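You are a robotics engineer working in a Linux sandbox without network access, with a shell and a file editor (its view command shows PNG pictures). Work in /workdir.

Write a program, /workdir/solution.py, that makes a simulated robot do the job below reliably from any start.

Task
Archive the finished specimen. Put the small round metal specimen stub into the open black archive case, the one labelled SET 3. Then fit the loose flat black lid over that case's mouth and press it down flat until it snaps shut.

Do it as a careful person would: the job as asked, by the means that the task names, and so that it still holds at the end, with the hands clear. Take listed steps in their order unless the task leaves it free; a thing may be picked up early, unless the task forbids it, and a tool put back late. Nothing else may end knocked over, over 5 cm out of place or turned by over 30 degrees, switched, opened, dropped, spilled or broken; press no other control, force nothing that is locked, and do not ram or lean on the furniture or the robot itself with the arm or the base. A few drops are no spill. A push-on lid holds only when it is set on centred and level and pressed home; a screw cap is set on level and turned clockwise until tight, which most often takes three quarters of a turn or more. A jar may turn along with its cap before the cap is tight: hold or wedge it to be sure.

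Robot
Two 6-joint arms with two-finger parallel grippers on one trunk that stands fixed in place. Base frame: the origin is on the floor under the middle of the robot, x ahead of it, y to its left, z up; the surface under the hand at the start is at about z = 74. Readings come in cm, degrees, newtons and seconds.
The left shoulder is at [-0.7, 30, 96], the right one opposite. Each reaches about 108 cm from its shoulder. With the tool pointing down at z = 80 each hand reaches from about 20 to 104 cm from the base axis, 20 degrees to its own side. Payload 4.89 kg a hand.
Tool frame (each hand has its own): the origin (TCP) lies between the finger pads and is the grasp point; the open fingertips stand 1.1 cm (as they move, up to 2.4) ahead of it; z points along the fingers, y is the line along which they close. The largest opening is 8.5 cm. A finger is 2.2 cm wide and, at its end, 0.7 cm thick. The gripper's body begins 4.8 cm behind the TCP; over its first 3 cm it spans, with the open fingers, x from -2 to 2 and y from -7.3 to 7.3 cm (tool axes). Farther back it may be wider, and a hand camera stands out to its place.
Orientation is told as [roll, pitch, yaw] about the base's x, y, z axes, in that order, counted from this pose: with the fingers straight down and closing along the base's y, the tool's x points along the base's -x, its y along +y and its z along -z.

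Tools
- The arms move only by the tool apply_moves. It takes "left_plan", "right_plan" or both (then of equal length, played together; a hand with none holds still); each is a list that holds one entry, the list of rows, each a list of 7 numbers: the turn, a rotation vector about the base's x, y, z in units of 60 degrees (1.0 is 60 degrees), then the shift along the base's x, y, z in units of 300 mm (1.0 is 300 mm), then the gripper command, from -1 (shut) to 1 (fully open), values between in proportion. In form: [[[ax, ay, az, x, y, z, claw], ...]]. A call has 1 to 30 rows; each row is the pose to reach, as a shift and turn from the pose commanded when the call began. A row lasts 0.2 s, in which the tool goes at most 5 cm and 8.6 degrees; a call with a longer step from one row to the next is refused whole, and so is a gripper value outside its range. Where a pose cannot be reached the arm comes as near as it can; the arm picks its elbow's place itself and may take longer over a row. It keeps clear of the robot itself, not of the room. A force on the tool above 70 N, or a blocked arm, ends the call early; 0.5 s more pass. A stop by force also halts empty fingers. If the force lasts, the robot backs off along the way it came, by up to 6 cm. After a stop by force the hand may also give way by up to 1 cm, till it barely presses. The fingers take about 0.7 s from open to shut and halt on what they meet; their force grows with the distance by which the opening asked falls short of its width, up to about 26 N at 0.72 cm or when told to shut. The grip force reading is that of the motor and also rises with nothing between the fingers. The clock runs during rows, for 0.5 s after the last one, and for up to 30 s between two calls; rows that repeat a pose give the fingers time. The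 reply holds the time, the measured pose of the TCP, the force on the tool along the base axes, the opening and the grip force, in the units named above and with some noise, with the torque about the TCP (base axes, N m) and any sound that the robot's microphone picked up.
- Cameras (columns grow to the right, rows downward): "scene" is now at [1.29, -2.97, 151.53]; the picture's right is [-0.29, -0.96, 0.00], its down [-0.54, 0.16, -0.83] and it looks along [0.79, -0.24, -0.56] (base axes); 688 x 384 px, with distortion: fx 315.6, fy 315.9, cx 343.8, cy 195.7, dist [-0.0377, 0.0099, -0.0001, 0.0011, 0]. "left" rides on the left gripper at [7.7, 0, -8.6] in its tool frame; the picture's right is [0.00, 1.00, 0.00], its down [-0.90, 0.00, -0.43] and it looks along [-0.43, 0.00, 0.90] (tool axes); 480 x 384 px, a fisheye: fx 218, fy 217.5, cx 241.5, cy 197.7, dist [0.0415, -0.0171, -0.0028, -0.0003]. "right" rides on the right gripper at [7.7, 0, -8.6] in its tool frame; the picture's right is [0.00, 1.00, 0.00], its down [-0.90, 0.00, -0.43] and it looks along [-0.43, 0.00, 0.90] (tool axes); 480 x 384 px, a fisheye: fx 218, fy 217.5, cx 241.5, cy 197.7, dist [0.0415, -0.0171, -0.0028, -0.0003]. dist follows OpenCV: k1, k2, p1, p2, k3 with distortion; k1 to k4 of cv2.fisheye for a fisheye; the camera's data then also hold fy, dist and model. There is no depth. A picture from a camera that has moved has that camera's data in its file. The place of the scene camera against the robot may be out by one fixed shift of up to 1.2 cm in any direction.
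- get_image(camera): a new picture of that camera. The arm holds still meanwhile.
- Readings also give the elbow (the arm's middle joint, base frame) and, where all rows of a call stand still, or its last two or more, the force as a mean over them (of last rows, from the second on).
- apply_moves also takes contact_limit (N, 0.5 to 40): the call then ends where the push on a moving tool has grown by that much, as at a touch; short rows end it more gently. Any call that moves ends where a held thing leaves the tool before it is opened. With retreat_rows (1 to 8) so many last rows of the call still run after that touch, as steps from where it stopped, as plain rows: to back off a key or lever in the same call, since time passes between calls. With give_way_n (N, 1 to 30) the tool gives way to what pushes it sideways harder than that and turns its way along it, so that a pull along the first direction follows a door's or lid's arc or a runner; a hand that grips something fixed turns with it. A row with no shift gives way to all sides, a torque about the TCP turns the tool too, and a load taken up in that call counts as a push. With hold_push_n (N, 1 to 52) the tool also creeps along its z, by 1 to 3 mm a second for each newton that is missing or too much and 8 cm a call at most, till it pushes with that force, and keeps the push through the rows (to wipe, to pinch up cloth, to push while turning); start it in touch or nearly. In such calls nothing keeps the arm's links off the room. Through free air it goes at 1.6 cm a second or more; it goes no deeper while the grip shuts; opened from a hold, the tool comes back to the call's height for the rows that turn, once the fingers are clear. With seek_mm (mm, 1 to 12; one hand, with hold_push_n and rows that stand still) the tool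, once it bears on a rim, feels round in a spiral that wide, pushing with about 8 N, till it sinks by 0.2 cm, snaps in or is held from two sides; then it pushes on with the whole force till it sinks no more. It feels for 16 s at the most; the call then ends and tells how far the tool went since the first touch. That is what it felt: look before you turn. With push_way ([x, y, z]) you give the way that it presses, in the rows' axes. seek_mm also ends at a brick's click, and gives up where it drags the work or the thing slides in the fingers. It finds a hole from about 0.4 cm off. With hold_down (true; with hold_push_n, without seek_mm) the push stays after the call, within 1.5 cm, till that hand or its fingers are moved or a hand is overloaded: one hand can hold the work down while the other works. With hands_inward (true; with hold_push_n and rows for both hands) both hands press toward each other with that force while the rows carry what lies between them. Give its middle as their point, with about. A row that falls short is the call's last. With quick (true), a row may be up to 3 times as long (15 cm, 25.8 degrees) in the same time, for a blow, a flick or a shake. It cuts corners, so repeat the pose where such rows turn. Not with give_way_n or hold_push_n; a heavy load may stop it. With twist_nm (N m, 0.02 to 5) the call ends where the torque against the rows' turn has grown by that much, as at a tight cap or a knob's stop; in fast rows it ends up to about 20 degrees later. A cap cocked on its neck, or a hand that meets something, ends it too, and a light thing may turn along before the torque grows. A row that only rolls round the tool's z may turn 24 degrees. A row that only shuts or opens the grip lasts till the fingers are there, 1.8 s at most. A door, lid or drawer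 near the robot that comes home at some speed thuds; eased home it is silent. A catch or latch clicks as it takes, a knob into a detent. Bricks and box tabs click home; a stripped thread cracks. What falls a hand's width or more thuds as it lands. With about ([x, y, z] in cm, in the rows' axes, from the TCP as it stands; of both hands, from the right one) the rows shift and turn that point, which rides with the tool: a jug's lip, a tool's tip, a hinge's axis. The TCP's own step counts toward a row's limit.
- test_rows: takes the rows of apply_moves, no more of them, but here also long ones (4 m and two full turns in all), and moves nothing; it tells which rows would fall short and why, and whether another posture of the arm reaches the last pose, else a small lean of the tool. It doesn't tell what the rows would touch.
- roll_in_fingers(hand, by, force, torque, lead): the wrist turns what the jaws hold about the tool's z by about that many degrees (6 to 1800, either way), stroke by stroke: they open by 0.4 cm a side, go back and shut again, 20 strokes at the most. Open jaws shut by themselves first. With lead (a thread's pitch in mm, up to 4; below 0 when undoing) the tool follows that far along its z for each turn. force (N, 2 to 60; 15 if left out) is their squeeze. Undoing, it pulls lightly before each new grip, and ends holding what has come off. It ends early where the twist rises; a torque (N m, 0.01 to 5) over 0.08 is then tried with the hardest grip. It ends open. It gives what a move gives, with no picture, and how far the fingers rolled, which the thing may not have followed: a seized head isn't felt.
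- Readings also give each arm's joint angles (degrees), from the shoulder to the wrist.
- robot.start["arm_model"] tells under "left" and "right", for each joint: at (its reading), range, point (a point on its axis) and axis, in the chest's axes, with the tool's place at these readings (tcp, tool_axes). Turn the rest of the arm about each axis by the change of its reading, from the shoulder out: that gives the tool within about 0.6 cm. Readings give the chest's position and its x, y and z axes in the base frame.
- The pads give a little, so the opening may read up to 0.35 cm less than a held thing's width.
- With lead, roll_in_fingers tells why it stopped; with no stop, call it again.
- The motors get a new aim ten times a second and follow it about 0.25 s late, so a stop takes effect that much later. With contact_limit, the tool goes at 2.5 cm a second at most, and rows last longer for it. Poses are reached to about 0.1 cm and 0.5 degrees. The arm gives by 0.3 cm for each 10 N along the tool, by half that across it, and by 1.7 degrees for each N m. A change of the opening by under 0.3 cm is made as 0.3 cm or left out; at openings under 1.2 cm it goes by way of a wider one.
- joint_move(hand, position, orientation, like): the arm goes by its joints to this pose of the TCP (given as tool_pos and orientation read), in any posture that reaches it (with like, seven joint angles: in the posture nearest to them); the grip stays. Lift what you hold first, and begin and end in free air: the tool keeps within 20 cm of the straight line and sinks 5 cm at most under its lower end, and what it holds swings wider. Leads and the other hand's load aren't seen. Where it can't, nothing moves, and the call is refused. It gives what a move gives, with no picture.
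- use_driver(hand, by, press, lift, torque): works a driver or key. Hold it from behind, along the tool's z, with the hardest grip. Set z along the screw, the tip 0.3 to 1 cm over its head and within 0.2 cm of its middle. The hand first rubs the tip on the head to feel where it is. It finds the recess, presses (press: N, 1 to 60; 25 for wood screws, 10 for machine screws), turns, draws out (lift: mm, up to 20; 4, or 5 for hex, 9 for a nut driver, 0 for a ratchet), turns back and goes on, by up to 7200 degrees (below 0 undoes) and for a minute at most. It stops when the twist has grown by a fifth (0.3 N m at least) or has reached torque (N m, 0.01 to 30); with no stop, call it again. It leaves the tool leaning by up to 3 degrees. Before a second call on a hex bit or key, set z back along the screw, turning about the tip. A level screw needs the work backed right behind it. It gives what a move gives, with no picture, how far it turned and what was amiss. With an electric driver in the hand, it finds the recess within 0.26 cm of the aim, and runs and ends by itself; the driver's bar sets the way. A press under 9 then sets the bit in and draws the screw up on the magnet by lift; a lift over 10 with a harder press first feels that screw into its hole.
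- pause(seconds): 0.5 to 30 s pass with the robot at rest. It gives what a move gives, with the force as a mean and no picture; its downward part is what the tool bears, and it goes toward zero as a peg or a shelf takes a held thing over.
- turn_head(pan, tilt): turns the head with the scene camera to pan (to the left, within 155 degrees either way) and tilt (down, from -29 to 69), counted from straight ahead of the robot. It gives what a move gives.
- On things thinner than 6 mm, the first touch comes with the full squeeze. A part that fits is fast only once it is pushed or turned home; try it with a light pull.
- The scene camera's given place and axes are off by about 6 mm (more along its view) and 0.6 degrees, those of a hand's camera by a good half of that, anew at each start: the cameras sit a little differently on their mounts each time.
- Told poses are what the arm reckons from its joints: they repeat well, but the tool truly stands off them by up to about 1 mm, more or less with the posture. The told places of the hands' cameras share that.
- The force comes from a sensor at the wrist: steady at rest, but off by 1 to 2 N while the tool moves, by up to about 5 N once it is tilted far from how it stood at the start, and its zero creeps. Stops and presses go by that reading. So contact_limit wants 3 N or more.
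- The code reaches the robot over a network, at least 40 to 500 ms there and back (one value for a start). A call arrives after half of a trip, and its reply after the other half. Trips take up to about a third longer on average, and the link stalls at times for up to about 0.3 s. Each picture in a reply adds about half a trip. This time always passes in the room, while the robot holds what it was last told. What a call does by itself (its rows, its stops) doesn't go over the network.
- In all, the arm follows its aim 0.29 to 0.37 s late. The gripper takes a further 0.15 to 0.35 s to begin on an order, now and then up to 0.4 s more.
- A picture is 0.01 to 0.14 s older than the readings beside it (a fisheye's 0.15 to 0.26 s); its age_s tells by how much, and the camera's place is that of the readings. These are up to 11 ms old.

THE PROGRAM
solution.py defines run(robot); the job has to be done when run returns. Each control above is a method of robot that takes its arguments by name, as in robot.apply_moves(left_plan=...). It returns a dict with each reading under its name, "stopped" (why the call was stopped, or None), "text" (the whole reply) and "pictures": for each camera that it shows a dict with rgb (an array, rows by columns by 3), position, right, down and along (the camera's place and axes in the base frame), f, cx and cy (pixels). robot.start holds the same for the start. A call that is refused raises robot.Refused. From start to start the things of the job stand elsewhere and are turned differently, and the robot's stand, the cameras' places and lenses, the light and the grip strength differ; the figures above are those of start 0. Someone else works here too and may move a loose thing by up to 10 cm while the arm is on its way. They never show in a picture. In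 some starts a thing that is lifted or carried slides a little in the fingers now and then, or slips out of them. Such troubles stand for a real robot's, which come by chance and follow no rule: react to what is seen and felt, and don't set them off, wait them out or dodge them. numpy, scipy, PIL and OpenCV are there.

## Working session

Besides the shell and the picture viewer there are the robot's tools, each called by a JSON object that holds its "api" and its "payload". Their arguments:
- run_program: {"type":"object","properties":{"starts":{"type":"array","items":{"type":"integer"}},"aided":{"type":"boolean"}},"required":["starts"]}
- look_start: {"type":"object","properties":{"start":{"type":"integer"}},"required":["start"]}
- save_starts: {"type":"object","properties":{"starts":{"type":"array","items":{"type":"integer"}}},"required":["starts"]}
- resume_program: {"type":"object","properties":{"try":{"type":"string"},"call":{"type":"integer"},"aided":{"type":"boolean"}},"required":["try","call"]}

Start 0 reads:
time_s: 0.0
left_tool_pos: [37.78, 8.87, 124.39]
left_orientation: [0.0, -0.1, 0.0]
left_contact_force: [0.0, 0.0, 0.0]
left_wrist_torque: [0.0, 0.0, 0.0]
left_width: 8.52
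left_gripper_force: 0.2
left_joint angles: [29.2, -5.3, 0.0, 80.2, 74.9, 90.0, 29.2]
left_elbow: [2.21, 43.29, 138.3]
right_tool_pos: [50.89, -23.46, 121.91]
right_orientation: [0.1, 0.0, 0.0]
right_contact_force: [0.0, 0.0, 0.0]
right_wrist_torque: [0.0, 0.0, 0.0]
right_width: 8.52
right_gripper_force: 0.1
right_joint angles: [6.4, -2.4, 0.0, 81.1, 78.7, 89.9, 6.4]
right_elbow: [4.2, -41.52, 138.52]
chest position: [-0.0, -0.02, 96.01]
chest axes: [[1.0, -0.0002, 0.0], [0.0002, 1.0, 0.0], [0.0, 0.0, 1.0]]
head pan, tilt: [-16.7, 34.0]
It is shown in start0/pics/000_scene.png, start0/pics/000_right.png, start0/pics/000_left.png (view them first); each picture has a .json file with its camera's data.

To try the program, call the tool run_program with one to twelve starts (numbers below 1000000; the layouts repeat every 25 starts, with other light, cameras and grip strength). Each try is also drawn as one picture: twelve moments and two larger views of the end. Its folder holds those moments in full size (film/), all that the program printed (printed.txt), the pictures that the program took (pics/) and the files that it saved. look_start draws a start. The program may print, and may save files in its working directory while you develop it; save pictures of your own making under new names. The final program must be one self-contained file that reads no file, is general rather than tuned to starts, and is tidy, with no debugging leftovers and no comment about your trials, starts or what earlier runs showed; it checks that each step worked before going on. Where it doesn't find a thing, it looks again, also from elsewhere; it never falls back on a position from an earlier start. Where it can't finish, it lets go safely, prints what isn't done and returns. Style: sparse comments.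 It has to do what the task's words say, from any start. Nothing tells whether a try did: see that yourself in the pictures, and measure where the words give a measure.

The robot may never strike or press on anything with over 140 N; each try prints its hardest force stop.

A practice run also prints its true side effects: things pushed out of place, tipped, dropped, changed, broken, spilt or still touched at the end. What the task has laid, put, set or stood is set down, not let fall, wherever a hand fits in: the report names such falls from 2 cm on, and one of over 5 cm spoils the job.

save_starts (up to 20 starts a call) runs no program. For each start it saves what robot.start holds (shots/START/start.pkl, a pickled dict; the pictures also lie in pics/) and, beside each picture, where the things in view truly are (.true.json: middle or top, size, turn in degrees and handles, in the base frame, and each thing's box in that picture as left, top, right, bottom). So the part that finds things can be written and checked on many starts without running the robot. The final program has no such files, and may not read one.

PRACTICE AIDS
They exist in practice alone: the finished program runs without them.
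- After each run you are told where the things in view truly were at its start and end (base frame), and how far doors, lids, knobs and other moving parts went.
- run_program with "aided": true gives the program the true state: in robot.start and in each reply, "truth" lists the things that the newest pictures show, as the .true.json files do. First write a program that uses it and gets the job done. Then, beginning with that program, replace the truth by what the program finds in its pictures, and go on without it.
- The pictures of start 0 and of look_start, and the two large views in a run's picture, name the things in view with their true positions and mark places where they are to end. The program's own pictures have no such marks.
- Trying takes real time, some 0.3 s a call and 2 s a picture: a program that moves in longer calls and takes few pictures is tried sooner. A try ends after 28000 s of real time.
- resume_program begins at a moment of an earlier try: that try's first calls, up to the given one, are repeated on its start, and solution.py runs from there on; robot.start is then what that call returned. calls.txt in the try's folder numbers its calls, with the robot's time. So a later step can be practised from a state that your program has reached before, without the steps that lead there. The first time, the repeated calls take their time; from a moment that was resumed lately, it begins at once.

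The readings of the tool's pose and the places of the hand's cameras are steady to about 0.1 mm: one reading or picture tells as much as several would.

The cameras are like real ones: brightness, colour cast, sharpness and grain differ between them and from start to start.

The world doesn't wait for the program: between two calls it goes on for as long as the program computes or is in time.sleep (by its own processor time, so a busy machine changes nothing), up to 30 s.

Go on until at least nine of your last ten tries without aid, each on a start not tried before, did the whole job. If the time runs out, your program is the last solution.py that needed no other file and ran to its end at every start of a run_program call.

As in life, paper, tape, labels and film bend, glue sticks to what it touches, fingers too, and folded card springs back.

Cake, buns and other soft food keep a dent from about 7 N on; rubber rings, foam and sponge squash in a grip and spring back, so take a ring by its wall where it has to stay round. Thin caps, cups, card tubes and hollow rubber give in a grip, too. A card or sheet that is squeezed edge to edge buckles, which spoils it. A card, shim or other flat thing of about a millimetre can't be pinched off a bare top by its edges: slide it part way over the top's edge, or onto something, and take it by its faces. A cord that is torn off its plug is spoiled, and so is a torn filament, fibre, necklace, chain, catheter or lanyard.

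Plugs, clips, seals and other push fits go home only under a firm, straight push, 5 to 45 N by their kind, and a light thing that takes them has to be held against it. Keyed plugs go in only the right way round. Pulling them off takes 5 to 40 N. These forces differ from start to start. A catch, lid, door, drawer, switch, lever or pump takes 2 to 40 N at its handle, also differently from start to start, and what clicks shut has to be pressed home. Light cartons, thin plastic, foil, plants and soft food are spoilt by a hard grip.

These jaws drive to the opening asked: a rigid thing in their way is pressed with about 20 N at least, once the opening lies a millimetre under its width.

```bash
cd /workdir; ls -laR . | head -50; cat start0/pics/*.json
```

```text
.:
total 16
drwxr-xr-x  4 agent agent 4096 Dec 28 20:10 .
drwxr-xr-x 22 root  root  4096 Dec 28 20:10 ..
drwxr-xr-x  2 agent agent 4096 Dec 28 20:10 pics
drwxr-xr-x  3 agent agent 4096 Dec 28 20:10 start0

./pics:
total 8
drwxr-xr-x 2 agent agent 4096 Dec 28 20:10 .
drwxr-xr-x 4 agent agent 4096 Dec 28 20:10 ..

./start0:
total 12
drwxr-xr-x 3 agent agent 4096 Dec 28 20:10 .
drwxr-xr-x 4 agent agent 4096 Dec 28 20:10 ..
drwxr-xr-x 2 agent agent 4096 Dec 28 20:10 pics

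./start0/pics:
total 932
drwxr-xr-x 2 agent agent   4096 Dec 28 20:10 .
drwxr-xr-x 3 agent agent   4096 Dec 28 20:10 ..
-rw-r--r-- 1 agent agent    272 Jan  1  1970 000_left.json
-rw-r--r-- 1 agent agent 271286 Jan  1  1970 000_left.png
-rw-r--r-- 1 agent agent    271 Jan  1  1970 000_right.json
-rw-r--r-- 1 agent agent 304257 Jan  1  1970 000_right.png
-rw-r--r-- 1 agent agent    275 Jan  1  1970 000_scene.json
-rw-r--r-- 1 agent agent 351242 Jan  1  1970 000_scene.png
{"position": [30.13, 8.91, 132.99], "right": [-0.0004, 1.0, -0.0004], "down": [0.9021, 0.0006, 0.4315], "along": [0.4315, -0.0002, -0.9021], "f": 218.0, "cx": 241.5, "cy": 197.7, "fy": 217.5, "dist": [0.0415, -0.0171, -0.0028, -0.0003], "model": "fisheye", "age_s": 0.224}{"position": [43.2, -23.49, 130.54], "right": [-0.0006, 1.0, 0.0011], "down": [0.9026, 0.0001, 0.4304], "along": [0.4304, 0.0013, -0.9026], "f": 218.0, "cx": 241.5, "cy": 197.7, "fy": 217.5, "dist": [0.0415, -0.0171, -0.0028, -0.0003], "model": "fisheye", "age_s": 0.162}{"position": [1.29, -2.97, 151.53], "right": [-0.2878, -0.9577, 0.0], "down": [-0.5362, 0.1611, -0.8286], "along": [0.7935, -0.2385, -0.5599], "f": 315.6, "cx": 343.8, "cy": 195.7, "fy": 315.9, "dist": [-0.0377, 0.0099, -0.0001, 0.0011, 0], "model": "radial", "age_s": 0.047}
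```

View /workdir/start0/pics/000_scene.png

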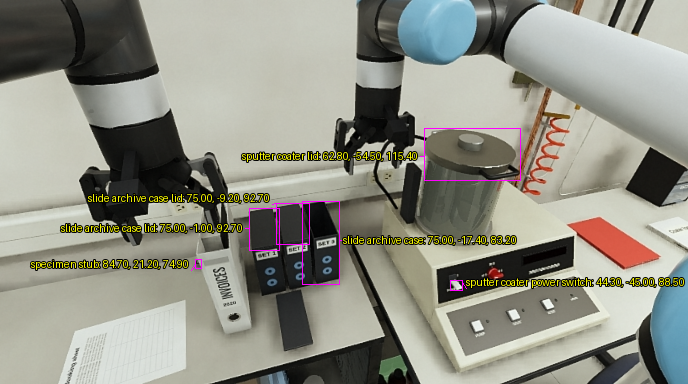

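View /workdir/start0/pics/000_right.png

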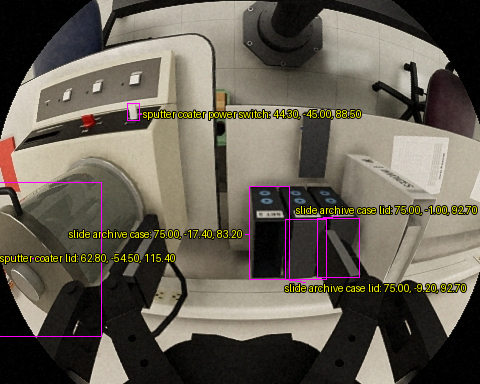

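View /workdir/start0/pics/000_left.png

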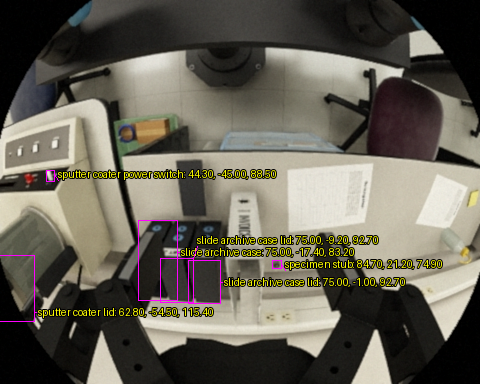

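{"api": "save_starts", "payload": {"starts": [0,1,2,3,4,5,6,7,8,9,10,11,12,13,14,15,16,17,18,19]}}

```text
shots/0: start.pkl, pics/000_scene.true.json, pics/000_right.true.json, pics/000_left.true.json
shots/1: start.pkl, pics/000_scene.true.json, pics/000_right.true.json, pics/000_left.true.json
shots/2: start.pkl, pics/000_scene.true.json, pics/000_right.true.json, pics/000_left.true.json
shots/3: start.pkl, pics/000_scene.true.json, pics/000_right.true.json, pics/000_left.true.json
shots/4: start.pkl, pics/000_scene.true.json, pics/000_right.true.json, pics/000_left.true.json
shots/5: start.pkl, pics/000_scene.true.json, pics/000_right.true.json, pics/000_left.true.json
shots/6: start.pkl, pics/000_scene.true.json, pics/000_right.true.json, pics/000_left.true.json
shots/7: start.pkl, pics/000_scene.true.json, pics/000_right.true.json, pics/000_left.true.json
shots/8: start.pkl, pics/000_scene.true.json, pics/000_right.true.json, pics/000_left.true.json
shots/9: start.pkl, pics/000_scene.true.json, pics/000_right.true.json, pics/000_left.true.json
shots/10: start.pkl, pics/000_scene.true.json, pics/000_right.true.json, pics/000_left.true.json
shots/11: start.pkl, pics/000_scene.true.json, pics/000_right.true.json, pics/000_left.true.json
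shots/12: start.pkl, pics/000_scene.true.json, pics/000_right.true.json, pics/000_left.true.json
shots/13: start.pkl, pics/000_scene.true.json, pics/000_right.true.json, pics/000_left.true.json
shots/14: start.pkl, pics/000_scene.true.json, pics/000_right.true.json, pics/000_left.true.json
shots/15: start.pkl, pics/000_scene.true.json, pics/000_right.true.json, pics/000_left.true.json
shots/16: start.pkl, pics/000_scene.true.json, pics/000_right.true.json, pics/000_left.true.json
shots/17: start.pkl, pics/000_scene.true.json, pics/000_right.true.json, pics/000_left.true.json
shots/18: start.pkl, pics/000_scene.true.json, pics/000_right.true.json, pics/000_left.true.json
shots/19: start.pkl, pics/000_scene.true.json, pics/000_right.true.json, pics/000_left.true.json
```

{"api": "look_start", "payload": {"start": 1}}

```text
time_s: 0.0
left_tool_pos: [37.97, 7.64, 122.56]
left_orientation: [-0.1, 0.0, -0.1]
left_contact_force: [0.0, 0.0, 0.0]
left_wrist_torque: [0.0, 0.0, 0.0]
left_width: 8.53
left_gripper_force: 0.1
left_joint angles: [30.4, -4.5, 0.0, 82.1, 77.6, 89.9, 30.3]
left_elbow: [2.82, 43.11, 138.39]
right_tool_pos: [49.12, -40.61, 124.33]
right_orientation: [-0.1, 0.0, 0.0]
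right_contact_force: [0.0, 0.0, 0.0]
right_wrist_torque: [0.0, 0.0, 0.0]
right_width: 8.53
right_gripper_force: 0.0
right_joint angles: [-16.2, -9.1, 0.0, 83.5, 74.4, 90.1, -16.2]
right_elbow: [-0.31, -39.49, 138.0]
chest position: [0.01, -0.0, 95.99]
chest axes: [[1.0, -0.0002, 0.0], [0.0002, 1.0, 0.0], [0.0, 0.0, 1.0]]
head pan, tilt: [-1.4, 36.5]
pictures: runs/002_start1/pics/000_scene.png, runs/002_start1/pics/000_right.png, runs/002_start1/pics/000_left.png
```

```bash
cd /workdir; ls shots/0 shots/0/pics; for c in scene right left; do cat shots/0/pics/000_$c.true.json; echo; done; python3 -c "
import pickle
d=pickle.load(open('shots/0/start.pkl','rb'))
for k,v in d.items():
    if k=='pictures':
        for c,p in v.items(): print(c,{a:(b if a!='rgb' else b.shape) for a,b in p.items()})
    else: print(k,v)
"; nproc; python3 -V; pip list 2>/dev/null
```

```text
shots/0:
pics
start.pkl

shots/0/pics:
000_left.json
000_left.png
000_left.true.json
000_right.json
000_right.png
000_right.true.json
000_scene.json
000_scene.png
000_scene.true.json
{"time_s": 0.0, "things": [{"name": "specimen stub", "centre": [84.7, 21.2, 74.9], "size": [2.5, 2.5, 1.8], "yaw": 99.0, "tilt": 0, "foot_top_z": [74.0, 75.8], "box": [195, 259, 201, 268]}, {"name": "slide archive case", "centre": [75.0, -17.4, 83.2], "size": [7.2, 17.0, 18.4], "yaw": -90.0, "tilt": 0, "foot_top_z": [74.0, 92.4], "box": [302, 201, 339, 284]}, {"name": "sputter coater lid", "centre": [62.8, -54.5, 115.4], "handles": [[49.6, -54.5, 115.3]], "moves": "turns", "axis": [0.0, 1.0, 0.0], "pivot": [75.2, -54.5, 115.3], "now": -0.0, "shut_open": [0.0, 88.0], "box": [424, 128, 520, 180]}, {"name": "sputter coater power switch", "centre": [44.3, -45.0, 88.5], "handles": [[43.4, -45.0, 88.6]], "moves": "turns", "axis": [0.0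, 1.0, 0.0], "pivot": [45.8, -45.0, 88.4], "now": -0.0, "shut_open": [0.0, 36.0], "box": [450, 280, 462, 290]}, {"name": "slide archive case lid", "centre": [75.0, -9.2, 92.7], "size": [7.2, 17.0, 0.6], "yaw": -90.0, "tilt": 0, "foot_top_z": [92.4, 93.0], "box": [276, 203, 309, 244]}, {"name": "slide archive case lid", "centre": [75.0, -1.0, 92.7], "size": [7.2, 17.0, 0.6], "yaw": -90.0, "tilt": 0, "foot_top_z": [92.4, 93.0], "box": [249, 208, 279, 250]}]}
{"time_s": 0.0, "things": [{"name": "specimen stub", "centre": [84.7, 21.2, 74.9], "size": [2.5, 2.5, 1.8], "yaw": 99.0, "tilt": 0, "foot_top_z": [74.0, 75.8]}, {"name": "slide archive case", "centre": [75.0, -17.4, 83.2], "size": [7.2, 17.0, 18.4], "yaw": -90.0, "tilt": 0, "foot_top_z": [74.0, 92.4], "box": [249, 186, 289, 279]}, {"name": "sputter coater lid", "centre": [62.8, -54.5, 115.4], "handles": [[49.6, -54.5, 115.3]], "moves": "turns", "axis": [0.0, 1.0, 0.0], "pivot": [75.2, -54.5, 115.3], "now": -0.0, "shut_open": [0.0, 88.0], "box": [-10, 182, 101, 336]}, {"name": "sputter coater power switch", "centre": [44.3, -45.0, 88.5], "handles": [[43.4, -45.0, 88.6]], "moves": "turns", "axis": [0.0, 1.0, 0.0], "pivot": [45.8, -45.0, 88.4], "now": -0.0, "shut_open": [0.0, 36.0], "box": [127, 103, 139, 120]}, {"name": "slide archive case lid", "centre": [75.0, -9.2, 92.7], "size": [7.2, 17.0, 0.6], "yaw": -90.0, "tilt": 0, "foot_top_z": [92.4, 93.0], "box": [285, 219, 326, 279]}, {"name": "slide archive case lid", "centre": [75.0, -1.0, 92.7], "size": [7.2, 17.0, 0.6], "yaw": -90.0, "tilt": 0, "foot_top_z": [92.4, 93.0], "box": [317, 218, 359, 277]}]}
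{"time_s": 0.0, "things": [{"name": "specimen stub", "centre": [84.7, 21.2, 74.9], "size": [2.5, 2.5, 1.8], "yaw": 99.0, "tilt": 0, "foot_top_z": [74.0, 75.8], "box": [272, 260, 281, 268]}, {"name": "slide archive case", "centre": [75.0, -17.4, 83.2], "size": [7.2, 17.0, 18.4], "yaw": -90.0, "tilt": 0, "foot_top_z": [74.0, 92.4], "box": [138, 220, 177, 300]}, {"name": "sputter coater lid", "centre": [62.8, -54.5, 115.4], "handles": [[49.6, -54.5, 115.3]], "moves": "turns", "axis": [0.0, 1.0, 0.0], "pivot": [75.2, -54.5, 115.3], "now": -0.0, "shut_open": [0.0, 88.0], "box": [-6, 255, 34, 321]}, {"name": "sputter coater power switch", "centre": [44.3, -45.0, 88.5], "handles": [[43.4, -45.0, 88.6]], "moves": "turns", "axis": [0.0, 1.0, 0.0], "pivot": [45.8, -45.0, 88.4], "now": -0.0, "shut_open": [0.0, 36.0], "box": [46, 170, 54, 181]}, {"name": "slide archive case lid", "centre": [75.0, -9.2, 92.7], "size": [7.2, 17.0, 0.6], "yaw": -90.0, "tilt": 0, "foot_top_z": [92.4, 93.0], "box": [160, 258, 193, 302]}, {"name": "slide archive case lid", "centre": [75.0, -1.0, 92.7], "size": [7.2, 17.0, 0.6], "yaw": -90.0, "tilt": 0, "foot_top_z": [92.4, 93.0], "box": [188, 260, 220, 303]}]}
stopped None
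text time_s: 0.0
left_tool_pos: [37.78, 8.87, 124.39]
left_orientation: [0.0, -0.1, 0.0]
left_contact_force: [0.0, 0.0, 0.0]
left_wrist_torque: [0.0, 0.0, 0.0]
left_width: 8.52
left_gripper_force: 0.2
left_joint angles: [29.2, -5.3, 0.0, 80.2, 74.9, 90.0, 29.2]
left_elbow: [2.21, 43.29, 138.3]
right_tool_pos: [50.89, -23.46, 121.91]
right_orientation: [0.1, 0.0, 0.0]
right_contact_force: [0.0, 0.0, 0.0]
right_wrist_torque: [0.0, 0.0, 0.0]
right_width: 8.52
right_gripper_force: 0.1
right_joint angles: [6.4, -2.4, 0.0, 81.1, 78.7, 89.9, 6.4]
right_elbow: [4.2, -41.52, 138.52]
chest position: [-0.0, -0.02, 96.01]
chest axes: [[1.0, -0.0002, 0.0], [0.0002, 1.0, 0.0], [0.0, 0.0, 1.0]]
head pan, tilt: [-16.7, 34.0]
time_s 0.0
left_tool_pos [37.78, 8.87, 124.39]
left_orientation [0.0, -0.1, 0.0]
left_contact_force [0.0, 0.0, 0.0]
left_wrist_torque [0.0, 0.0, 0.0]
left_width 8.52
left_gripper_force 0.2
left_joint angles [29.2, -5.3, 0.0, 80.2, 74.9, 90.0, 29.2]
left_elbow [2.21, 43.29, 138.3]
right_tool_pos [50.89, -23.46, 121.91]
right_orientation [0.1, 0.0, 0.0]
right_contact_force [0.0, 0.0, 0.0]
right_wrist_torque [0.0, 0.0, 0.0]
right_width 8.52
right_gripper_force 0.1
right_joint angles [6.4, -2.4, 0.0, 81.1, 78.7, 89.9, 6.4]
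right_elbow [4.2, -41.52, 138.52]
chest position [-0.0, -0.02, 96.01]
chest axes [[1.0, -0.0002, 0.0], [0.0002, 1.0, 0.0], [0.0, 0.0, 1.0]]
head pan, tilt [-16.7, 34.0]
scene {'position': array([  1.29,  -2.97, 151.53]), 'right': array([-0.2878, -0.9577,  0.    ]), 'down': array([-0.5362,  0.1611, -0.8286]), 'along': array([ 0.7935, -0.2385, -0.5599]), 'f': 315.6, 'cx': 343.8, 'cy': 195.7, 'fy': 315.9, 'dist': array([-0.0377,  0.0099, -0.0001,  0.0011,  0.    ]), 'model': 'radial', 'age_s': 0.047, 'rgb': (384, 688, 3)}
right {'position': array([ 43.2 , -23.49, 130.54]), 'right': array([-6.0e-04,  1.0e+00,  1.1e-03]), 'down': array([9.026e-01, 1.000e-04, 4.304e-01]), 'along': array([ 0.4304,  0.0013, -0.9026]), 'f': 218.0, 'cx': 241.5, 'cy': 197.7, 'fy': 217.5, 'dist': array([ 0.0415, -0.0171, -0.0028, -0.0003]), 'model': 'fisheye', 'age_s': 0.162, 'rgb': (384, 480, 3)}
left {'position': array([ 30.13,   8.91, 132.99]), 'right': array([-4.e-04,  1.e+00, -4.e-04]), 'down': array([9.021e-01, 6.000e-04, 4.315e-01]), 'along': array([ 4.315e-01, -2.000e-04, -9.021e-01]), 'f': 218.0, 'cx': 241.5, 'cy': 197.7, 'fy': 217.5, 'dist': array([ 0.0415, -0.0171, -0.0028, -0.0003]), 'model': 'fisheye', 'age_s': 0.224, 'rgb': (384, 480, 3)}
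arm_model {'left': {'at': [29.23, -5.33, 0.0, 80.15, 74.88, 90.02, 29.21], 'range': [[-170.0, 170.0], [-95.0, 112.0], [0.0, 0.0], [2.0, 164.0], [-66.0, 273.0], [-170.0, 170.0], [-175.0, 175.0]], 'point': [[6.0, 42.0, 0.0], [-0.74, 29.96, 0.0], [-0.74, 29.96, 0.0], [2.21, 43.32, 42.32], [35.23, 24.85, 52.58], [29.03, 13.76, 52.58], [37.76, 8.88, 42.59]], 'axis': [[0.0, 0.0, -1.0], [0.4883, 0.8727, 0.0], [0.0, 0.0, 0.0], [0.4883, 0.8727, 0.0], [-0.4883, -0.8727, 0.0], [0.8727, -0.4883, 0.0009], [-0.001, 0.0001, 1.0]], 'slides': [False, False, False, False, False, False, False], 'tcp': [37.78, 8.88, 28.38], 'tool_axes': [[-1.0, 0.0002, -0.001], [0.0002, 1.0, -0.0001], [0.001, -0.0001, -1.0]]}, 'right': {'at': [6.41, -2.36, 0.0, 81.11, 78.74, 89.92, 6.39], 'range': [[-170.0, 170.0], [-95.0, 112.0], [0.0, 0.0], [2.0, 164.0], [-66.0, 273.0], [-170.0, 170.0], [-175.0, 175.0]], 'point': [[6.0, -42.0, 0.0], [4.46, -28.29, 0.0], [4.46, -28.29, 0.0], [4.18, -41.5, 42.46], [42.39, -37.21, 50.11], [40.97, -24.59, 50.11], [50.91, -23.46, 40.11]], 'axis': [[0.0, 0.0, 1.0], [-0.1116, 0.9938, 0.0], [0.0, 0.0, 0.0], [-0.1116, 0.9938, 0.0], [0.1116, -0.9938, 0.0], [-0.9938, -0.1116, 0.0001], [-0.0003, 0.0013, -1.0]], 'slides': [False, False, False, False, False, False, False], 'tcp': [50.91, -23.44, 25.9], 'tool_axes': [[-1.0, -0.0003, 0.0003], [-0.0003, 1.0, 0.0013], [-0.0003, 0.0013, -1.0]]}}
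2
Python 3.13.15
```

{"api": "save_starts", "payload": {"starts": [20,21,22,23,24]}}

```text
shots/20: start.pkl, pics/000_scene.true.json, pics/000_right.true.json, pics/000_left.true.json
shots/21: start.pkl, pics/000_scene.true.json, pics/000_right.true.json, pics/000_left.true.json
shots/22: start.pkl, pics/000_scene.true.json, pics/000_right.true.json, pics/000_left.true.json
shots/23: start.pkl, pics/000_scene.true.json, pics/000_right.true.json, pics/000_left.true.json
shots/24: start.pkl, pics/000_scene.true.json, pics/000_right.true.json, pics/000_left.true.json
```

```bash
cd /workdir; cat > dump.py <<'E'
import json,pickle
for s in range(25):
    d=pickle.load(open(f'shots/{s}/start.pkl','rb'))
    print('==',s,d['left_tool_pos'],d['right_tool_pos'],d['head pan, tilt'],d['chest position'])
    seen={}
    for c in ('scene','left','right'):
        for t in json.load(open(f'shots/{s}/pics/000_{c}.true.json'))['things']:
            k=(t['name'],tuple(t['centre']))
            seen.setdefault(k,[t,[]])
            if 'box' in t: seen[k][1].append(c)
    for k,(t,cs) in seen.items():
        if 'switch' in t['name']: continue
        print('   ',t['name'],t['centre'],t.get('size'),t.get('yaw'),t.get('tilt'),t.get('foot_top_z'),cs)
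E
python3 dump.py
python3 -c "
from PIL import Image
for g in range(5):
    im=Image.new('RGB',(688*2,384*3))
    for i in range(5):
        s=g*5+i
        im.paste(Image.open(f'shots/{s}/pics/000_scene.png'),((i%2)*688,(i//2)*384))
    im.save(f'pics/m{g}.png')
"
```

```text
== 0 [37.78, 8.87, 124.39] [50.89, -23.46, 121.91] [-16.7, 34.0] [-0.0, -0.02, 96.01]
    specimen stub [84.7, 21.2, 74.9] [2.5, 2.5, 1.8] 99.0 0 [74.0, 75.8] ['scene', 'left']
    slide archive case [75.0, -17.4, 83.2] [7.2, 17.0, 18.4] -90.0 0 [74.0, 92.4] ['scene', 'left', 'right']
    sputter coater lid [62.8, -54.5, 115.4] None None None None ['scene', 'left', 'right']
    slide archive case lid [75.0, -9.2, 92.7] [7.2, 17.0, 0.6] -90.0 0 [92.4, 93.0] ['scene', 'left', 'right']
    slide archive case lid [75.0, -1.0, 92.7] [7.2, 17.0, 0.6] -90.0 0 [92.4, 93.0] ['scene', 'left', 'right']
== 1 [37.97, 7.64, 122.56] [49.12, -40.61, 124.33] [-1.4, 36.5] [0.01, -0.0, 95.99]
    specimen stub [76.8, 12.2, 74.9] [2.5, 2.5, 1.8] 97.0 0 [74.0, 75.8] ['scene', 'left']
    slide archive case [73.0, -26.3, 83.2] [7.2, 17.0, 18.4] 84.0 0 [74.0, 92.4] ['scene', 'left', 'right']
    sputter coater lid [62.8, -59.5, 115.4] None None None None ['scene', 'left', 'right']
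    sputter coater timer knob [44.7, -62.0, 88.0] None None None None ['scene', 'left', 'right']
== 2 [38.79, 58.13, 123.91] [53.87, -28.46, 120.88] [-16.1, 47.9] [0.0, -0.0, 96.0]
    specimen stub [95.6, 33.3, 74.9] [2.5, 2.5, 1.8] 17.0 0 [74.0, 75.8] ['scene', 'left']
    slide archive case [77.8, -25.1, 83.2] [7.2, 17.0, 18.4] 81.0 0 [74.0, 92.4] ['scene', 'left', 'right']
    sputter coater lid [72.8, -59.5, 115.4] None None None None ['scene', 'right']
    slide archive case lid [85.0, -14.2, 92.7] [7.2, 17.0, 0.6] -90.0 0 [92.4, 93.0] ['scene', 'right']
== 3 [45.69, 12.78, 122.58] [58.94, -32.46, 115.23] [-3.4, 42.7] [-0.01, -0.0, 95.98]
    specimen stub [84.8, 41.4, 74.9] [2.5, 2.5, 1.8] -97.0 0 [74.0, 75.8] ['scene']
    slide archive case [59.1, -26.9, 83.2] [7.2, 17.0, 18.4] 123.0 0 [74.0, 92.4] ['scene', 'left', 'right']
    sputter coater lid [67.8, -59.5, 115.4] None None None None ['scene', 'left', 'right']
    slide archive case lid [80.0, -14.2, 92.7] [7.2, 17.0, 0.6] -90.0 0 [92.4, 93.0] ['scene', 'left', 'right']
    slide archive case lid [80.0, -6.0, 92.7] [7.2, 17.0, 0.6] -90.0 0 [92.4, 93.0] ['scene', 'left', 'right']
    sputter coater timer knob [49.7, -62.0, 88.0] None None None None ['scene', 'left', 'right']
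    slide archive case [80.0, -14.2, 83.2] [7.2, 17.0, 18.4] -90.0 0 [74.0, 92.4] ['scene', 'left', 'right']
    slide archive case lid [59.0, -10.0, 77.8] [7.2, 17.0, 0.6] -90.0 0 [77.5, 78.1] ['scene', 'left', 'right']
    sputter coater pump button [41.7, -53.0, 80.7] None None None None ['scene', 'left', 'right']
    ring binder [74.0, 4.5, 88.5] [7.0, 25.0, 29.0] -90.0 0 [74.0, 103.0] ['scene', 'left', 'right']
== 4 [52.06, 20.82, 115.81] [47.54, -29.68, 123.07] [-13.6, 36.1] [-0.01, -0.01, 96.0]
    specimen stub [78.7, 32.9, 74.9] [2.5, 2.5, 1.8] 174.0 0 [74.0, 75.8] ['scene', 'left']
    slide archive case [66.5, -21.8, 83.2] [7.2, 17.0, 18.4] 114.0 0 [74.0, 92.4] ['scene', 'left', 'right']
    sputter coater lid [62.8, -54.5, 115.4] None None None None ['scene', 'right']
    ring binder [69.0, 9.5, 88.5] [7.0, 25.0, 29.0] -90.0 0 [74.0, 103.0] ['scene', 'left', 'right']
    slide archive case lid [75.0, -1.0, 92.7] [7.2, 17.0, 0.6] -90.0 0 [92.4, 93.0] ['scene', 'left', 'right']
    slide archive case lid [75.0, -9.2, 92.7] [7.2, 17.0, 0.6] -90.0 0 [92.4, 93.0] ['scene', 'left', 'right']
    sputter coater timer knob [44.7, -57.0, 88.0] None None None None ['scene', 'right']
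== 5 [53.67, 16.45, 116.63] [47.11, -30.41, 120.24] [12.4, 36.3] [0.01, 0.01, 96.0]
    specimen stub [67.7, 17.4, 74.9] [2.5, 2.5, 1.8] -62.0 0 [74.0, 75.8] ['scene', 'left']
    slide archive case [82.4, -24.1, 83.2] [7.2, 17.0, 18.4] 84.0 0 [74.0, 92.4] ['scene', 'left', 'right']
    sputter coater lid [67.8, -54.5, 115.4] None None None None ['scene', 'right']
    ring binder [74.0, 9.5, 88.5] [7.0, 25.0, 29.0] -90.0 0 [74.0, 103.0] ['scene', 'left', 'right']
    slide archive case lid [80.0, -1.0, 92.7] [7.2, 17.0, 0.6] -90.0 0 [92.4, 93.0] ['scene', 'left', 'right']
    sputter coater timer knob [49.7, -57.0, 88.0] None None None None ['scene', 'left', 'right']
    sputter coater pump button [41.8, -48.0, 80.7] None None None None ['scene', 'left', 'right']
    slide archive case lid [80.0, -9.2, 92.7] [7.2, 17.0, 0.6] -90.0 0 [92.4, 93.0] ['scene', 'left', 'right']
    slide archive case lid [59.0, -5.0, 77.8] [7.2, 17.0, 0.6] -90.0 0 [77.5, 78.1] ['scene', 'left', 'right']
== 6 [45.01, 15.02, 119.95] [50.72, -23.92, 122.18] [8.8, 40.4] [0.0, -0.0, 95.98]
    specimen stub [89.7, 40.0, 74.9] [2.5, 2.5, 1.8] -159.0 0 [74.0, 75.8] ['scene', 'left']
    slide archive case [85.0, -17.4, 83.2] [7.2, 17.0, 18.4] -90.0 0 [74.0, 92.4] ['scene', 'left', 'right']
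    sputter coater lid [72.8, -54.5, 115.4] None None None None ['scene', 'left', 'right']
== 7 [46.09, 11.34, 121.9] [45.76, -32.37, 119.39] [-9.1, 39.7] [0.01, -0.02, 96.0]
    specimen stub [87.8, 14.5, 74.9] [2.5, 2.5, 1.8] 127.0 0 [74.0, 75.8] ['scene', 'left']
    slide archive case [67.2, -27.0, 83.2] [7.2, 17.0, 18.4] -119.0 0 [74.0, 92.4] ['scene', 'left', 'right']
    sputter coater lid [67.8, -59.5, 115.4] None None None None ['scene', 'left', 'right']
    sputter coater timer knob [49.7, -62.0, 88.0] None None None None ['scene', 'left', 'right']
    ring binder [74.0, 4.5, 88.5] [7.0, 25.0, 29.0] -90.0 0 [74.0, 103.0] ['scene', 'left', 'right']
    sputter coater pump button [41.8, -53.0, 80.7] None None None None ['scene', 'left', 'right']
== 8 [38.65, 3.15, 123.44] [53.37, -38.74, 117.89] [-7.0, 44.5] [0.01, -0.0, 96.0]
    specimen stub [84.5, 7.2, 74.9] [2.5, 2.5, 1.8] -105.0 0 [74.0, 75.8] ['scene', 'left']
    slide archive case [66.0, -33.9, 83.2] [7.2, 17.0, 18.4] -79.0 0 [74.0, 92.4] ['scene', 'left', 'right']
    sputter coater lid [62.8, -64.5, 115.4] None None None None ['scene', 'left', 'right']
    slide archive case lid [75.0, -19.2, 92.7] [7.2, 17.0, 0.6] -90.0 0 [92.4, 93.0] ['scene', 'left', 'right']
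    sputter coater timer knob [44.7, -67.0, 88.0] None None None None ['scene', 'left', 'right']
    slide archive case lid [75.0, -11.0, 92.7] [7.2, 17.0, 0.6] -90.0 0 [92.4, 93.0] ['scene', 'left', 'right']
== 9 [45.63, 12.92, 120.04] [54.79, -35.58, 118.73] [-12.7, 39.1] [0.01, 0.0, 95.99]
    specimen stub [85.7, 44.1, 74.9] [2.5, 2.5, 1.8] 148.0 0 [74.0, 75.8] ['scene']
    slide archive case [72.5, -27.7, 83.2] [7.2, 17.0, 18.4] -112.0 0 [74.0, 92.4] ['scene', 'left', 'right']
    sputter coater lid [72.8, -59.5, 115.4] None None None None ['scene', 'left', 'right']
    sputter coater timer knob [54.7, -62.0, 88.0] None None None None ['scene', 'left', 'right']
    sputter coater pump button [46.8, -53.0, 80.7] None None None None ['scene', 'left', 'right']
== 10 [46.45, 9.54, 120.98] [43.93, -40.91, 117.92] [-19.6, 28.6] [-0.02, -0.0, 95.99]
    specimen stub [74.6, 8.6, 74.9] [2.5, 2.5, 1.8] -20.0 0 [74.0, 75.8] ['scene', 'left']
    slide archive case [79.4, -34.6, 83.2] [7.2, 17.0, 18.4] 88.0 0 [74.0, 92.4] ['scene', 'left', 'right']
    sputter coater lid [72.8, -64.5, 115.4] None None None None ['scene', 'left', 'right']
    sputter coater pump button [46.7, -58.0, 80.7] None None None None ['scene', 'left', 'right']
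    sputter coater timer knob [54.7, -67.0, 88.0] None None None None ['scene', 'left', 'right']
== 11 [52.51, 19.63, 116.01] [53.75, -27.47, 116.04] [-15.4, 53.1] [0.0, 0.01, 96.01]
    specimen stub [57.6, 19.4, 74.9] [2.5, 2.5, 1.8] 45.0 0 [74.0, 75.8] ['scene', 'left', 'right']
    slide archive case [80.0, -17.4, 83.2] [7.2, 17.0, 18.4] -90.0 0 [74.0, 92.4] ['scene', 'left', 'right']
    sputter coater lid [67.8, -54.5, 115.4] None None None None ['scene', 'right']
    ring binder [74.0, 9.5, 88.5] [7.0, 25.0, 29.0] -90.0 0 [74.0, 103.0] ['scene', 'left', 'right']
    slide archive case lid [80.0, -9.2, 92.7] [7.2, 17.0, 0.6] -90.0 0 [92.4, 93.0] ['scene', 'left', 'right']
    sputter coater timer knob [49.7, -57.0, 88.0] None None None None ['scene', 'left', 'right']
    slide archive case lid [80.0, -1.0, 92.7] [7.2, 17.0, 0.6] -90.0 0 [92.4, 93.0] ['scene', 'left', 'right']
    sputter coater pump button [41.7, -48.0, 80.7] None None None None ['scene', 'left', 'right']
    slide archive case lid [59.0, -5.0, 77.8] [7.2, 17.0, 0.6] -90.0 0 [77.5, 78.1] ['scene', 'left', 'right']
== 12 [47.4, 1.96, 115.52] [60.48, -42.35, 115.38] [-18.3, 36.2] [-0.01, 0.02, 96.0]
    specimen stub [80.2, 21.1, 74.9] [2.5, 2.5, 1.8] 165.0 0 [74.0, 75.8] ['scene', 'left']
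    slide archive case [63.2, -31.7, 83.2] [7.2, 17.0, 18.4] -95.0 0 [74.0, 92.4] ['scene', 'left', 'right']
    sputter coater lid [67.8, -64.5, 115.4] None None None None ['scene', 'right']
    ring binder [74.0, -0.5, 88.5] [7.0, 25.0, 29.0] -90.0 0 [74.0, 103.0] ['scene', 'left', 'right']
    slide archive case lid [80.0, -19.2, 92.7] [7.2, 17.0, 0.6] -90.0 0 [92.4, 93.0] ['scene', 'left', 'right']
    sputter coater timer knob [49.7, -67.0, 88.0] None None None None ['scene', 'left', 'right']
    slide archive case lid [80.0, -11.0, 92.7] [7.2, 17.0, 0.6] -90.0 0 [92.4, 93.0] ['scene', 'left', 'right']
    sputter coater pump button [41.8, -58.0, 80.7] None None None None ['scene', 'left', 'right']
    slide archive case lid [59.0, -15.0, 77.8] [7.2, 17.0, 0.6] -90.0 0 [77.5, 78.1] ['scene', 'left', 'right']
    filament box [59.0, -15.0, 75.7] [9.0, 6.0, 3.5] 0.0 0 [74.0, 77.5] ['left', 'right']
    slide archive case [80.0, -19.2, 83.2] [7.2, 17.0, 18.4] -90.0 0 [74.0, 92.4] ['scene', 'left', 'right']
== 13 [45.78, 12.24, 119.74] [54.47, -39.79, 119.31] [-2.8, 45.2] [0.0, -0.0, 96.01]
    specimen stub [86.3, 38.3, 74.9] [2.5, 2.5, 1.8] -180.0 0 [74.0, 75.8] ['scene']
    slide archive case [54.0, -25.2, 83.2] [7.2, 17.0, 18.4] 74.0 0 [74.0, 92.4] ['scene', 'left', 'right']
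    sputter coater lid [62.8, -59.5, 115.4] None None None None ['scene', 'right']
    ring binder [69.0, 4.5, 88.5] [7.0, 25.0, 29.0] -90.0 0 [74.0, 103.0] ['scene', 'left', 'right']
    sputter coater timer knob [44.7, -62.0, 88.0] None None None None ['scene', 'left', 'right']
    slide archive case lid [75.0, -14.2, 92.7] [7.2, 17.0, 0.6] -90.0 0 [92.4, 93.0] ['scene', 'left', 'right']
    slide archive case lid [75.0, -6.0, 92.7] [7.2, 17.0, 0.6] -90.0 0 [92.4, 93.0] ['scene', 'left', 'right']
    sputter coater pump button [36.7, -53.0, 80.7] None None None None ['scene', 'left', 'right']
== 14 [52.82, 18.72, 119.69] [51.66, -31.23, 118.06] [-8.4, 40.3] [0.01, -0.01, 95.99]
    specimen stub [82.8, 33.1, 74.9] [2.5, 2.5, 1.8] -179.0 0 [74.0, 75.8] ['scene', 'left']
    slide archive case [78.8, -27.2, 83.2] [7.2, 17.0, 18.4] -97.0 0 [74.0, 92.4] ['scene', 'left', 'right']
    sputter coater lid [72.8, -59.5, 115.4] None None None None ['scene', 'right']
    ring binder [79.0, 4.5, 88.5] [7.0, 25.0, 29.0] -90.0 0 [74.0, 103.0] ['scene', 'left', 'right']
    sputter coater timer knob [54.7, -62.0, 88.0] None None None None ['scene', 'left', 'right']
    sputter coater pump button [46.7, -53.0, 80.7] None None None None ['scene', 'left', 'right']
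== 15 [38.59, 4.1, 119.07] [40.39, -38.84, 120.56] [-6.8, 48.6] [0.01, 0.02, 95.98]
    specimen stub [81.9, 33.1, 74.9] [2.5, 2.5, 1.8] -144.0 0 [74.0, 75.8] ['scene']
    slide archive case [51.1, -32.5, 83.2] [7.2, 17.0, 18.4] 100.0 0 [74.0, 92.4] ['scene', 'left', 'right']
    sputter coater lid [62.8, -64.5, 115.4] None None None None ['scene', 'left', 'right']
    ring binder [69.0, -0.5, 88.5] [7.0, 25.0, 29.0] -90.0 0 [74.0, 103.0] ['scene', 'left', 'right']
    sputter coater timer knob [44.7, -67.0, 88.0] None None None None ['scene', 'left', 'right']
    sputter coater pump button [36.8, -58.0, 80.7] None None None None ['scene', 'left', 'right']
== 16 [37.98, 7.95, 123.8] [45.12, -33.39, 119.24] [-2.8, 48.3] [0.01, -0.0, 96.0]
    specimen stub [74.5, 22.2, 74.9] [2.5, 2.5, 1.8] -175.0 0 [74.0, 75.8] ['scene', 'left']
    slide archive case [54.5, -28.2, 83.2] [7.2, 17.0, 18.4] -116.0 0 [74.0, 92.4] ['scene', 'left', 'right']
    sputter coater lid [62.8, -64.5, 115.4] None None None None ['scene', 'left', 'right']
    slide archive case lid [75.0, -19.2, 92.7] [7.2, 17.0, 0.6] -90.0 0 [92.4, 93.0] ['scene', 'left', 'right']
== 17 [44.71, 15.75, 121.28] [47.57, -29.64, 120.3] [8.1, 43.0] [0.0, 0.01, 96.0]
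    specimen stub [80.7, 41.0, 74.9] [2.5, 2.5, 1.8] -39.0 0 [74.0, 75.8] ['scene', 'left']
    slide archive case [65.6, -24.5, 83.2] [7.2, 17.0, 18.4] -88.0 0 [74.0, 92.4] ['scene', 'left', 'right']
    sputter coater lid [62.8, -59.5, 115.4] None None None None ['scene', 'right']
    slide archive case lid [75.0, -14.2, 92.7] [7.2, 17.0, 0.6] -90.0 0 [92.4, 93.0] ['scene', 'left', 'right']
    ring binder [69.0, 4.5, 88.5] [7.0, 25.0, 29.0] -90.0 0 [74.0, 103.0] ['scene', 'left', 'right']
== 18 [46.75, 8.23, 113.9] [49.34, -26.65, 115.96] [-5.0, 45.0] [0.01, 0.01, 96.0]
    specimen stub [86.1, 20.0, 74.9] [2.5, 2.5, 1.8] -36.0 0 [74.0, 75.8] ['scene', 'left']
    slide archive case [66.9, -21.4, 83.2] [7.2, 17.0, 18.4] 61.0 0 [74.0, 92.4] ['scene', 'left', 'right']
    sputter coater lid [67.8, -54.5, 115.4] None None None None ['scene', 'right']
    ring binder [74.0, 9.5, 88.5] [7.0, 25.0, 29.0] -90.0 0 [74.0, 103.0] ['scene', 'left', 'right']
    slide archive case lid [59.0, -5.0, 77.8] [7.2, 17.0, 0.6] -90.0 0 [77.5, 78.1] ['scene', 'left', 'right']
    slide archive case lid [80.0, -1.0, 92.7] [7.2, 17.0, 0.6] -90.0 0 [92.4, 93.0] ['scene', 'left', 'right']
    sputter coater timer knob [49.7, -57.0, 88.0] None None None None ['scene', 'left', 'right']
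    sputter coater pump button [41.8, -48.0, 80.7] None None None None ['scene', 'left', 'right']
    filament box [59.0, -5.0, 75.7] [9.0, 6.0, 3.5] 0.0 0 [74.0, 77.5] ['right']
    slide archive case lid [80.0, -9.2, 92.7] [7.2, 17.0, 0.6] -90.0 0 [92.4, 93.0] ['scene', 'left', 'right']
== 19 [41.23, 53.24, 119.22] [46.94, -30.63, 115.31] [-19.8, 49.7] [-0.0, 0.02, 96.0]
    specimen stub [89.3, 14.5, 74.9] [2.5, 2.5, 1.8] -69.0 0 [74.0, 75.8] ['scene']
    slide archive case [56.8, -28.5, 83.2] [7.2, 17.0, 18.4] 103.0 0 [74.0, 92.4] ['scene', 'left', 'right']
    sputter coater lid [67.8, -64.5, 115.4] None None None None ['scene', 'right']
    slide archive case lid [80.0, -19.2, 92.7] [7.2, 17.0, 0.6] -90.0 0 [92.4, 93.0] ['scene', 'right']
    slide archive case lid [59.0, -15.0, 77.8] [7.2, 17.0, 0.6] -90.0 0 [77.5, 78.1] ['scene', 'left', 'right']
    filament box [59.0, -15.0, 75.7] [9.0, 6.0, 3.5] 0.0 0 [74.0, 77.5] ['left', 'right']
    sputter coater pump button [41.8, -58.0, 80.7] None None None None ['scene', 'right']
    slide archive case lid [80.0, -11.0, 92.7] [7.2, 17.0, 0.6] -90.0 0 [92.4, 93.0] ['scene', 'right']
== 20 [44.67, 16.2, 121.64] [44.07, -17.59, 123.26] [3.1, 54.4] [0.01, 0.01, 96.01]
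    specimen stub [86.0, 41.6, 74.9] [2.5, 2.5, 1.8] -100.0 0 [74.0, 75.8] ['scene']
    slide archive case [58.4, -19.7, 83.2] [7.2, 17.0, 18.4] 130.0 0 [74.0, 92.4] ['scene', 'left', 'right']
    ring binder [74.0, 9.5, 88.5] [7.0, 25.0, 29.0] -90.0 0 [74.0, 103.0] ['scene', 'left', 'right']
    sputter coater lid [67.8, -54.5, 115.4] None None None None ['scene', 'left', 'right']
== 21 [54.32, 13.92, 115.37] [49.03, -27.11, 123.98] [8.9, 50.2] [0.02, -0.0, 96.0]
    specimen stub [75.0, 33.0, 74.9] [2.5, 2.5, 1.8] 146.0 0 [74.0, 75.8] ['scene', 'left']
    slide archive case [63.1, -27.3, 83.2] [7.2, 17.0, 18.4] 83.0 0 [74.0, 92.4] ['scene', 'left', 'right']
    ring binder [69.0, 4.5, 88.5] [7.0, 25.0, 29.0] -90.0 0 [74.0, 103.0] ['scene', 'left', 'right']
    sputter coater lid [62.8, -59.5, 115.4] None None None None ['scene', 'right']
    slide archive case lid [75.0, -6.0, 92.7] [7.2, 17.0, 0.6] -90.0 0 [92.4, 93.0] ['scene', 'left', 'right']
    slide archive case lid [75.0, -14.2, 92.7] [7.2, 17.0, 0.6] -90.0 0 [92.4, 93.0] ['scene', 'left', 'right']
    slide archive case [75.0, -6.0, 83.2] [7.2, 17.0, 18.4] -90.0 0 [74.0, 92.4] ['scene', 'left', 'right']
    slide archive case lid [54.0, -10.0, 77.8] [7.2, 17.0, 0.6] -90.0 0 [77.5, 78.1] ['scene', 'left', 'right']
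== 22 [46.93, 6.75, 119.32] [53.82, -36.4, 120.11] [-8.9, 35.7] [0.01, 0.0, 96.0]
    specimen stub [59.8, 13.0, 74.9] [2.5, 2.5, 1.8] 3.0 0 [74.0, 75.8] ['scene', 'left', 'right']
    slide archive case [80.0, -22.4, 83.2] [7.2, 17.0, 18.4] -90.0 0 [74.0, 92.4] ['scene', 'left', 'right']
    sputter coater lid [67.8, -59.5, 115.4] None None None None ['scene', 'left', 'right']
    ring binder [74.0, 4.5, 88.5] [7.0, 25.0, 29.0] -90.0 0 [74.0, 103.0] ['scene', 'left', 'right']
    sputter coater timer knob [49.7, -62.0, 88.0] None None None None ['scene', 'left', 'right']
    slide archive case lid [80.0, -14.2, 92.7] [7.2, 17.0, 0.6] -90.0 0 [92.4, 93.0] ['scene', 'left', 'right']
    slide archive case lid [80.0, -6.0, 92.7] [7.2, 17.0, 0.6] -90.0 0 [92.4, 93.0] ['scene', 'left', 'right']
    sputter coater pump button [41.8, -53.0, 80.7] None None None None ['scene', 'left', 'right']
== 23 [45.06, 14.66, 123.18] [54.18, -26.54, 118.26] [0.2, 33.1] [-0.01, 0.0, 96.02]
    specimen stub [84.2, 47.4, 74.9] [2.5, 2.5, 1.8] -137.0 0 [74.0, 75.8] ['scene', 'right']
    slide archive case [68.2, -20.8, 83.2] [7.2, 17.0, 18.4] 163.0 0 [74.0, 92.4] ['scene', 'left', 'right']
    sputter coater lid [72.8, -54.5, 115.4] None None None None ['scene', 'left', 'right']
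    sputter coater timer knob [54.7, -57.0, 88.0] None None None None ['scene', 'left', 'right']
    slide archive case lid [85.0, -9.2, 92.7] [7.2, 17.0, 0.6] -90.0 0 [92.4, 93.0] ['scene', 'left', 'right']
    sputter coater pump button [46.7, -48.0, 80.7] None None None None ['scene', 'left', 'right']
== 24 [45.56, 13.29, 119.28] [49.73, -25.83, 116.96] [-4.3, 37.8] [-0.0, -0.01, 96.0]
    specimen stub [82.2, 43.7, 74.9] [2.5, 2.5, 1.8] -24.0 0 [74.0, 75.8] ['scene', 'right']
    slide archive case [60.6, -23.4, 83.2] [7.2, 17.0, 18.4] -57.0 0 [74.0, 92.4] ['scene', 'left', 'right']
    sputter coater lid [67.8, -59.5, 115.4] None None None None ['scene', 'right']
    slide archive case lid [80.0, -14.2, 92.7] [7.2, 17.0, 0.6] -90.0 0 [92.4, 93.0] ['scene', 'left', 'right']
    ring binder [74.0, 4.5, 88.5] [7.0, 25.0, 29.0] -90.0 0 [74.0, 103.0] ['scene', 'left', 'right']
    slide archive case lid [59.0, -10.0, 77.8] [7.2, 17.0, 0.6] -90.0 0 [77.5, 78.1] ['scene', 'left', 'right']
    slide archive case lid [80.0, -6.0, 92.7] [7.2, 17.0, 0.6] -90.0 0 [92.4, 93.0] ['scene', 'left', 'right']
```

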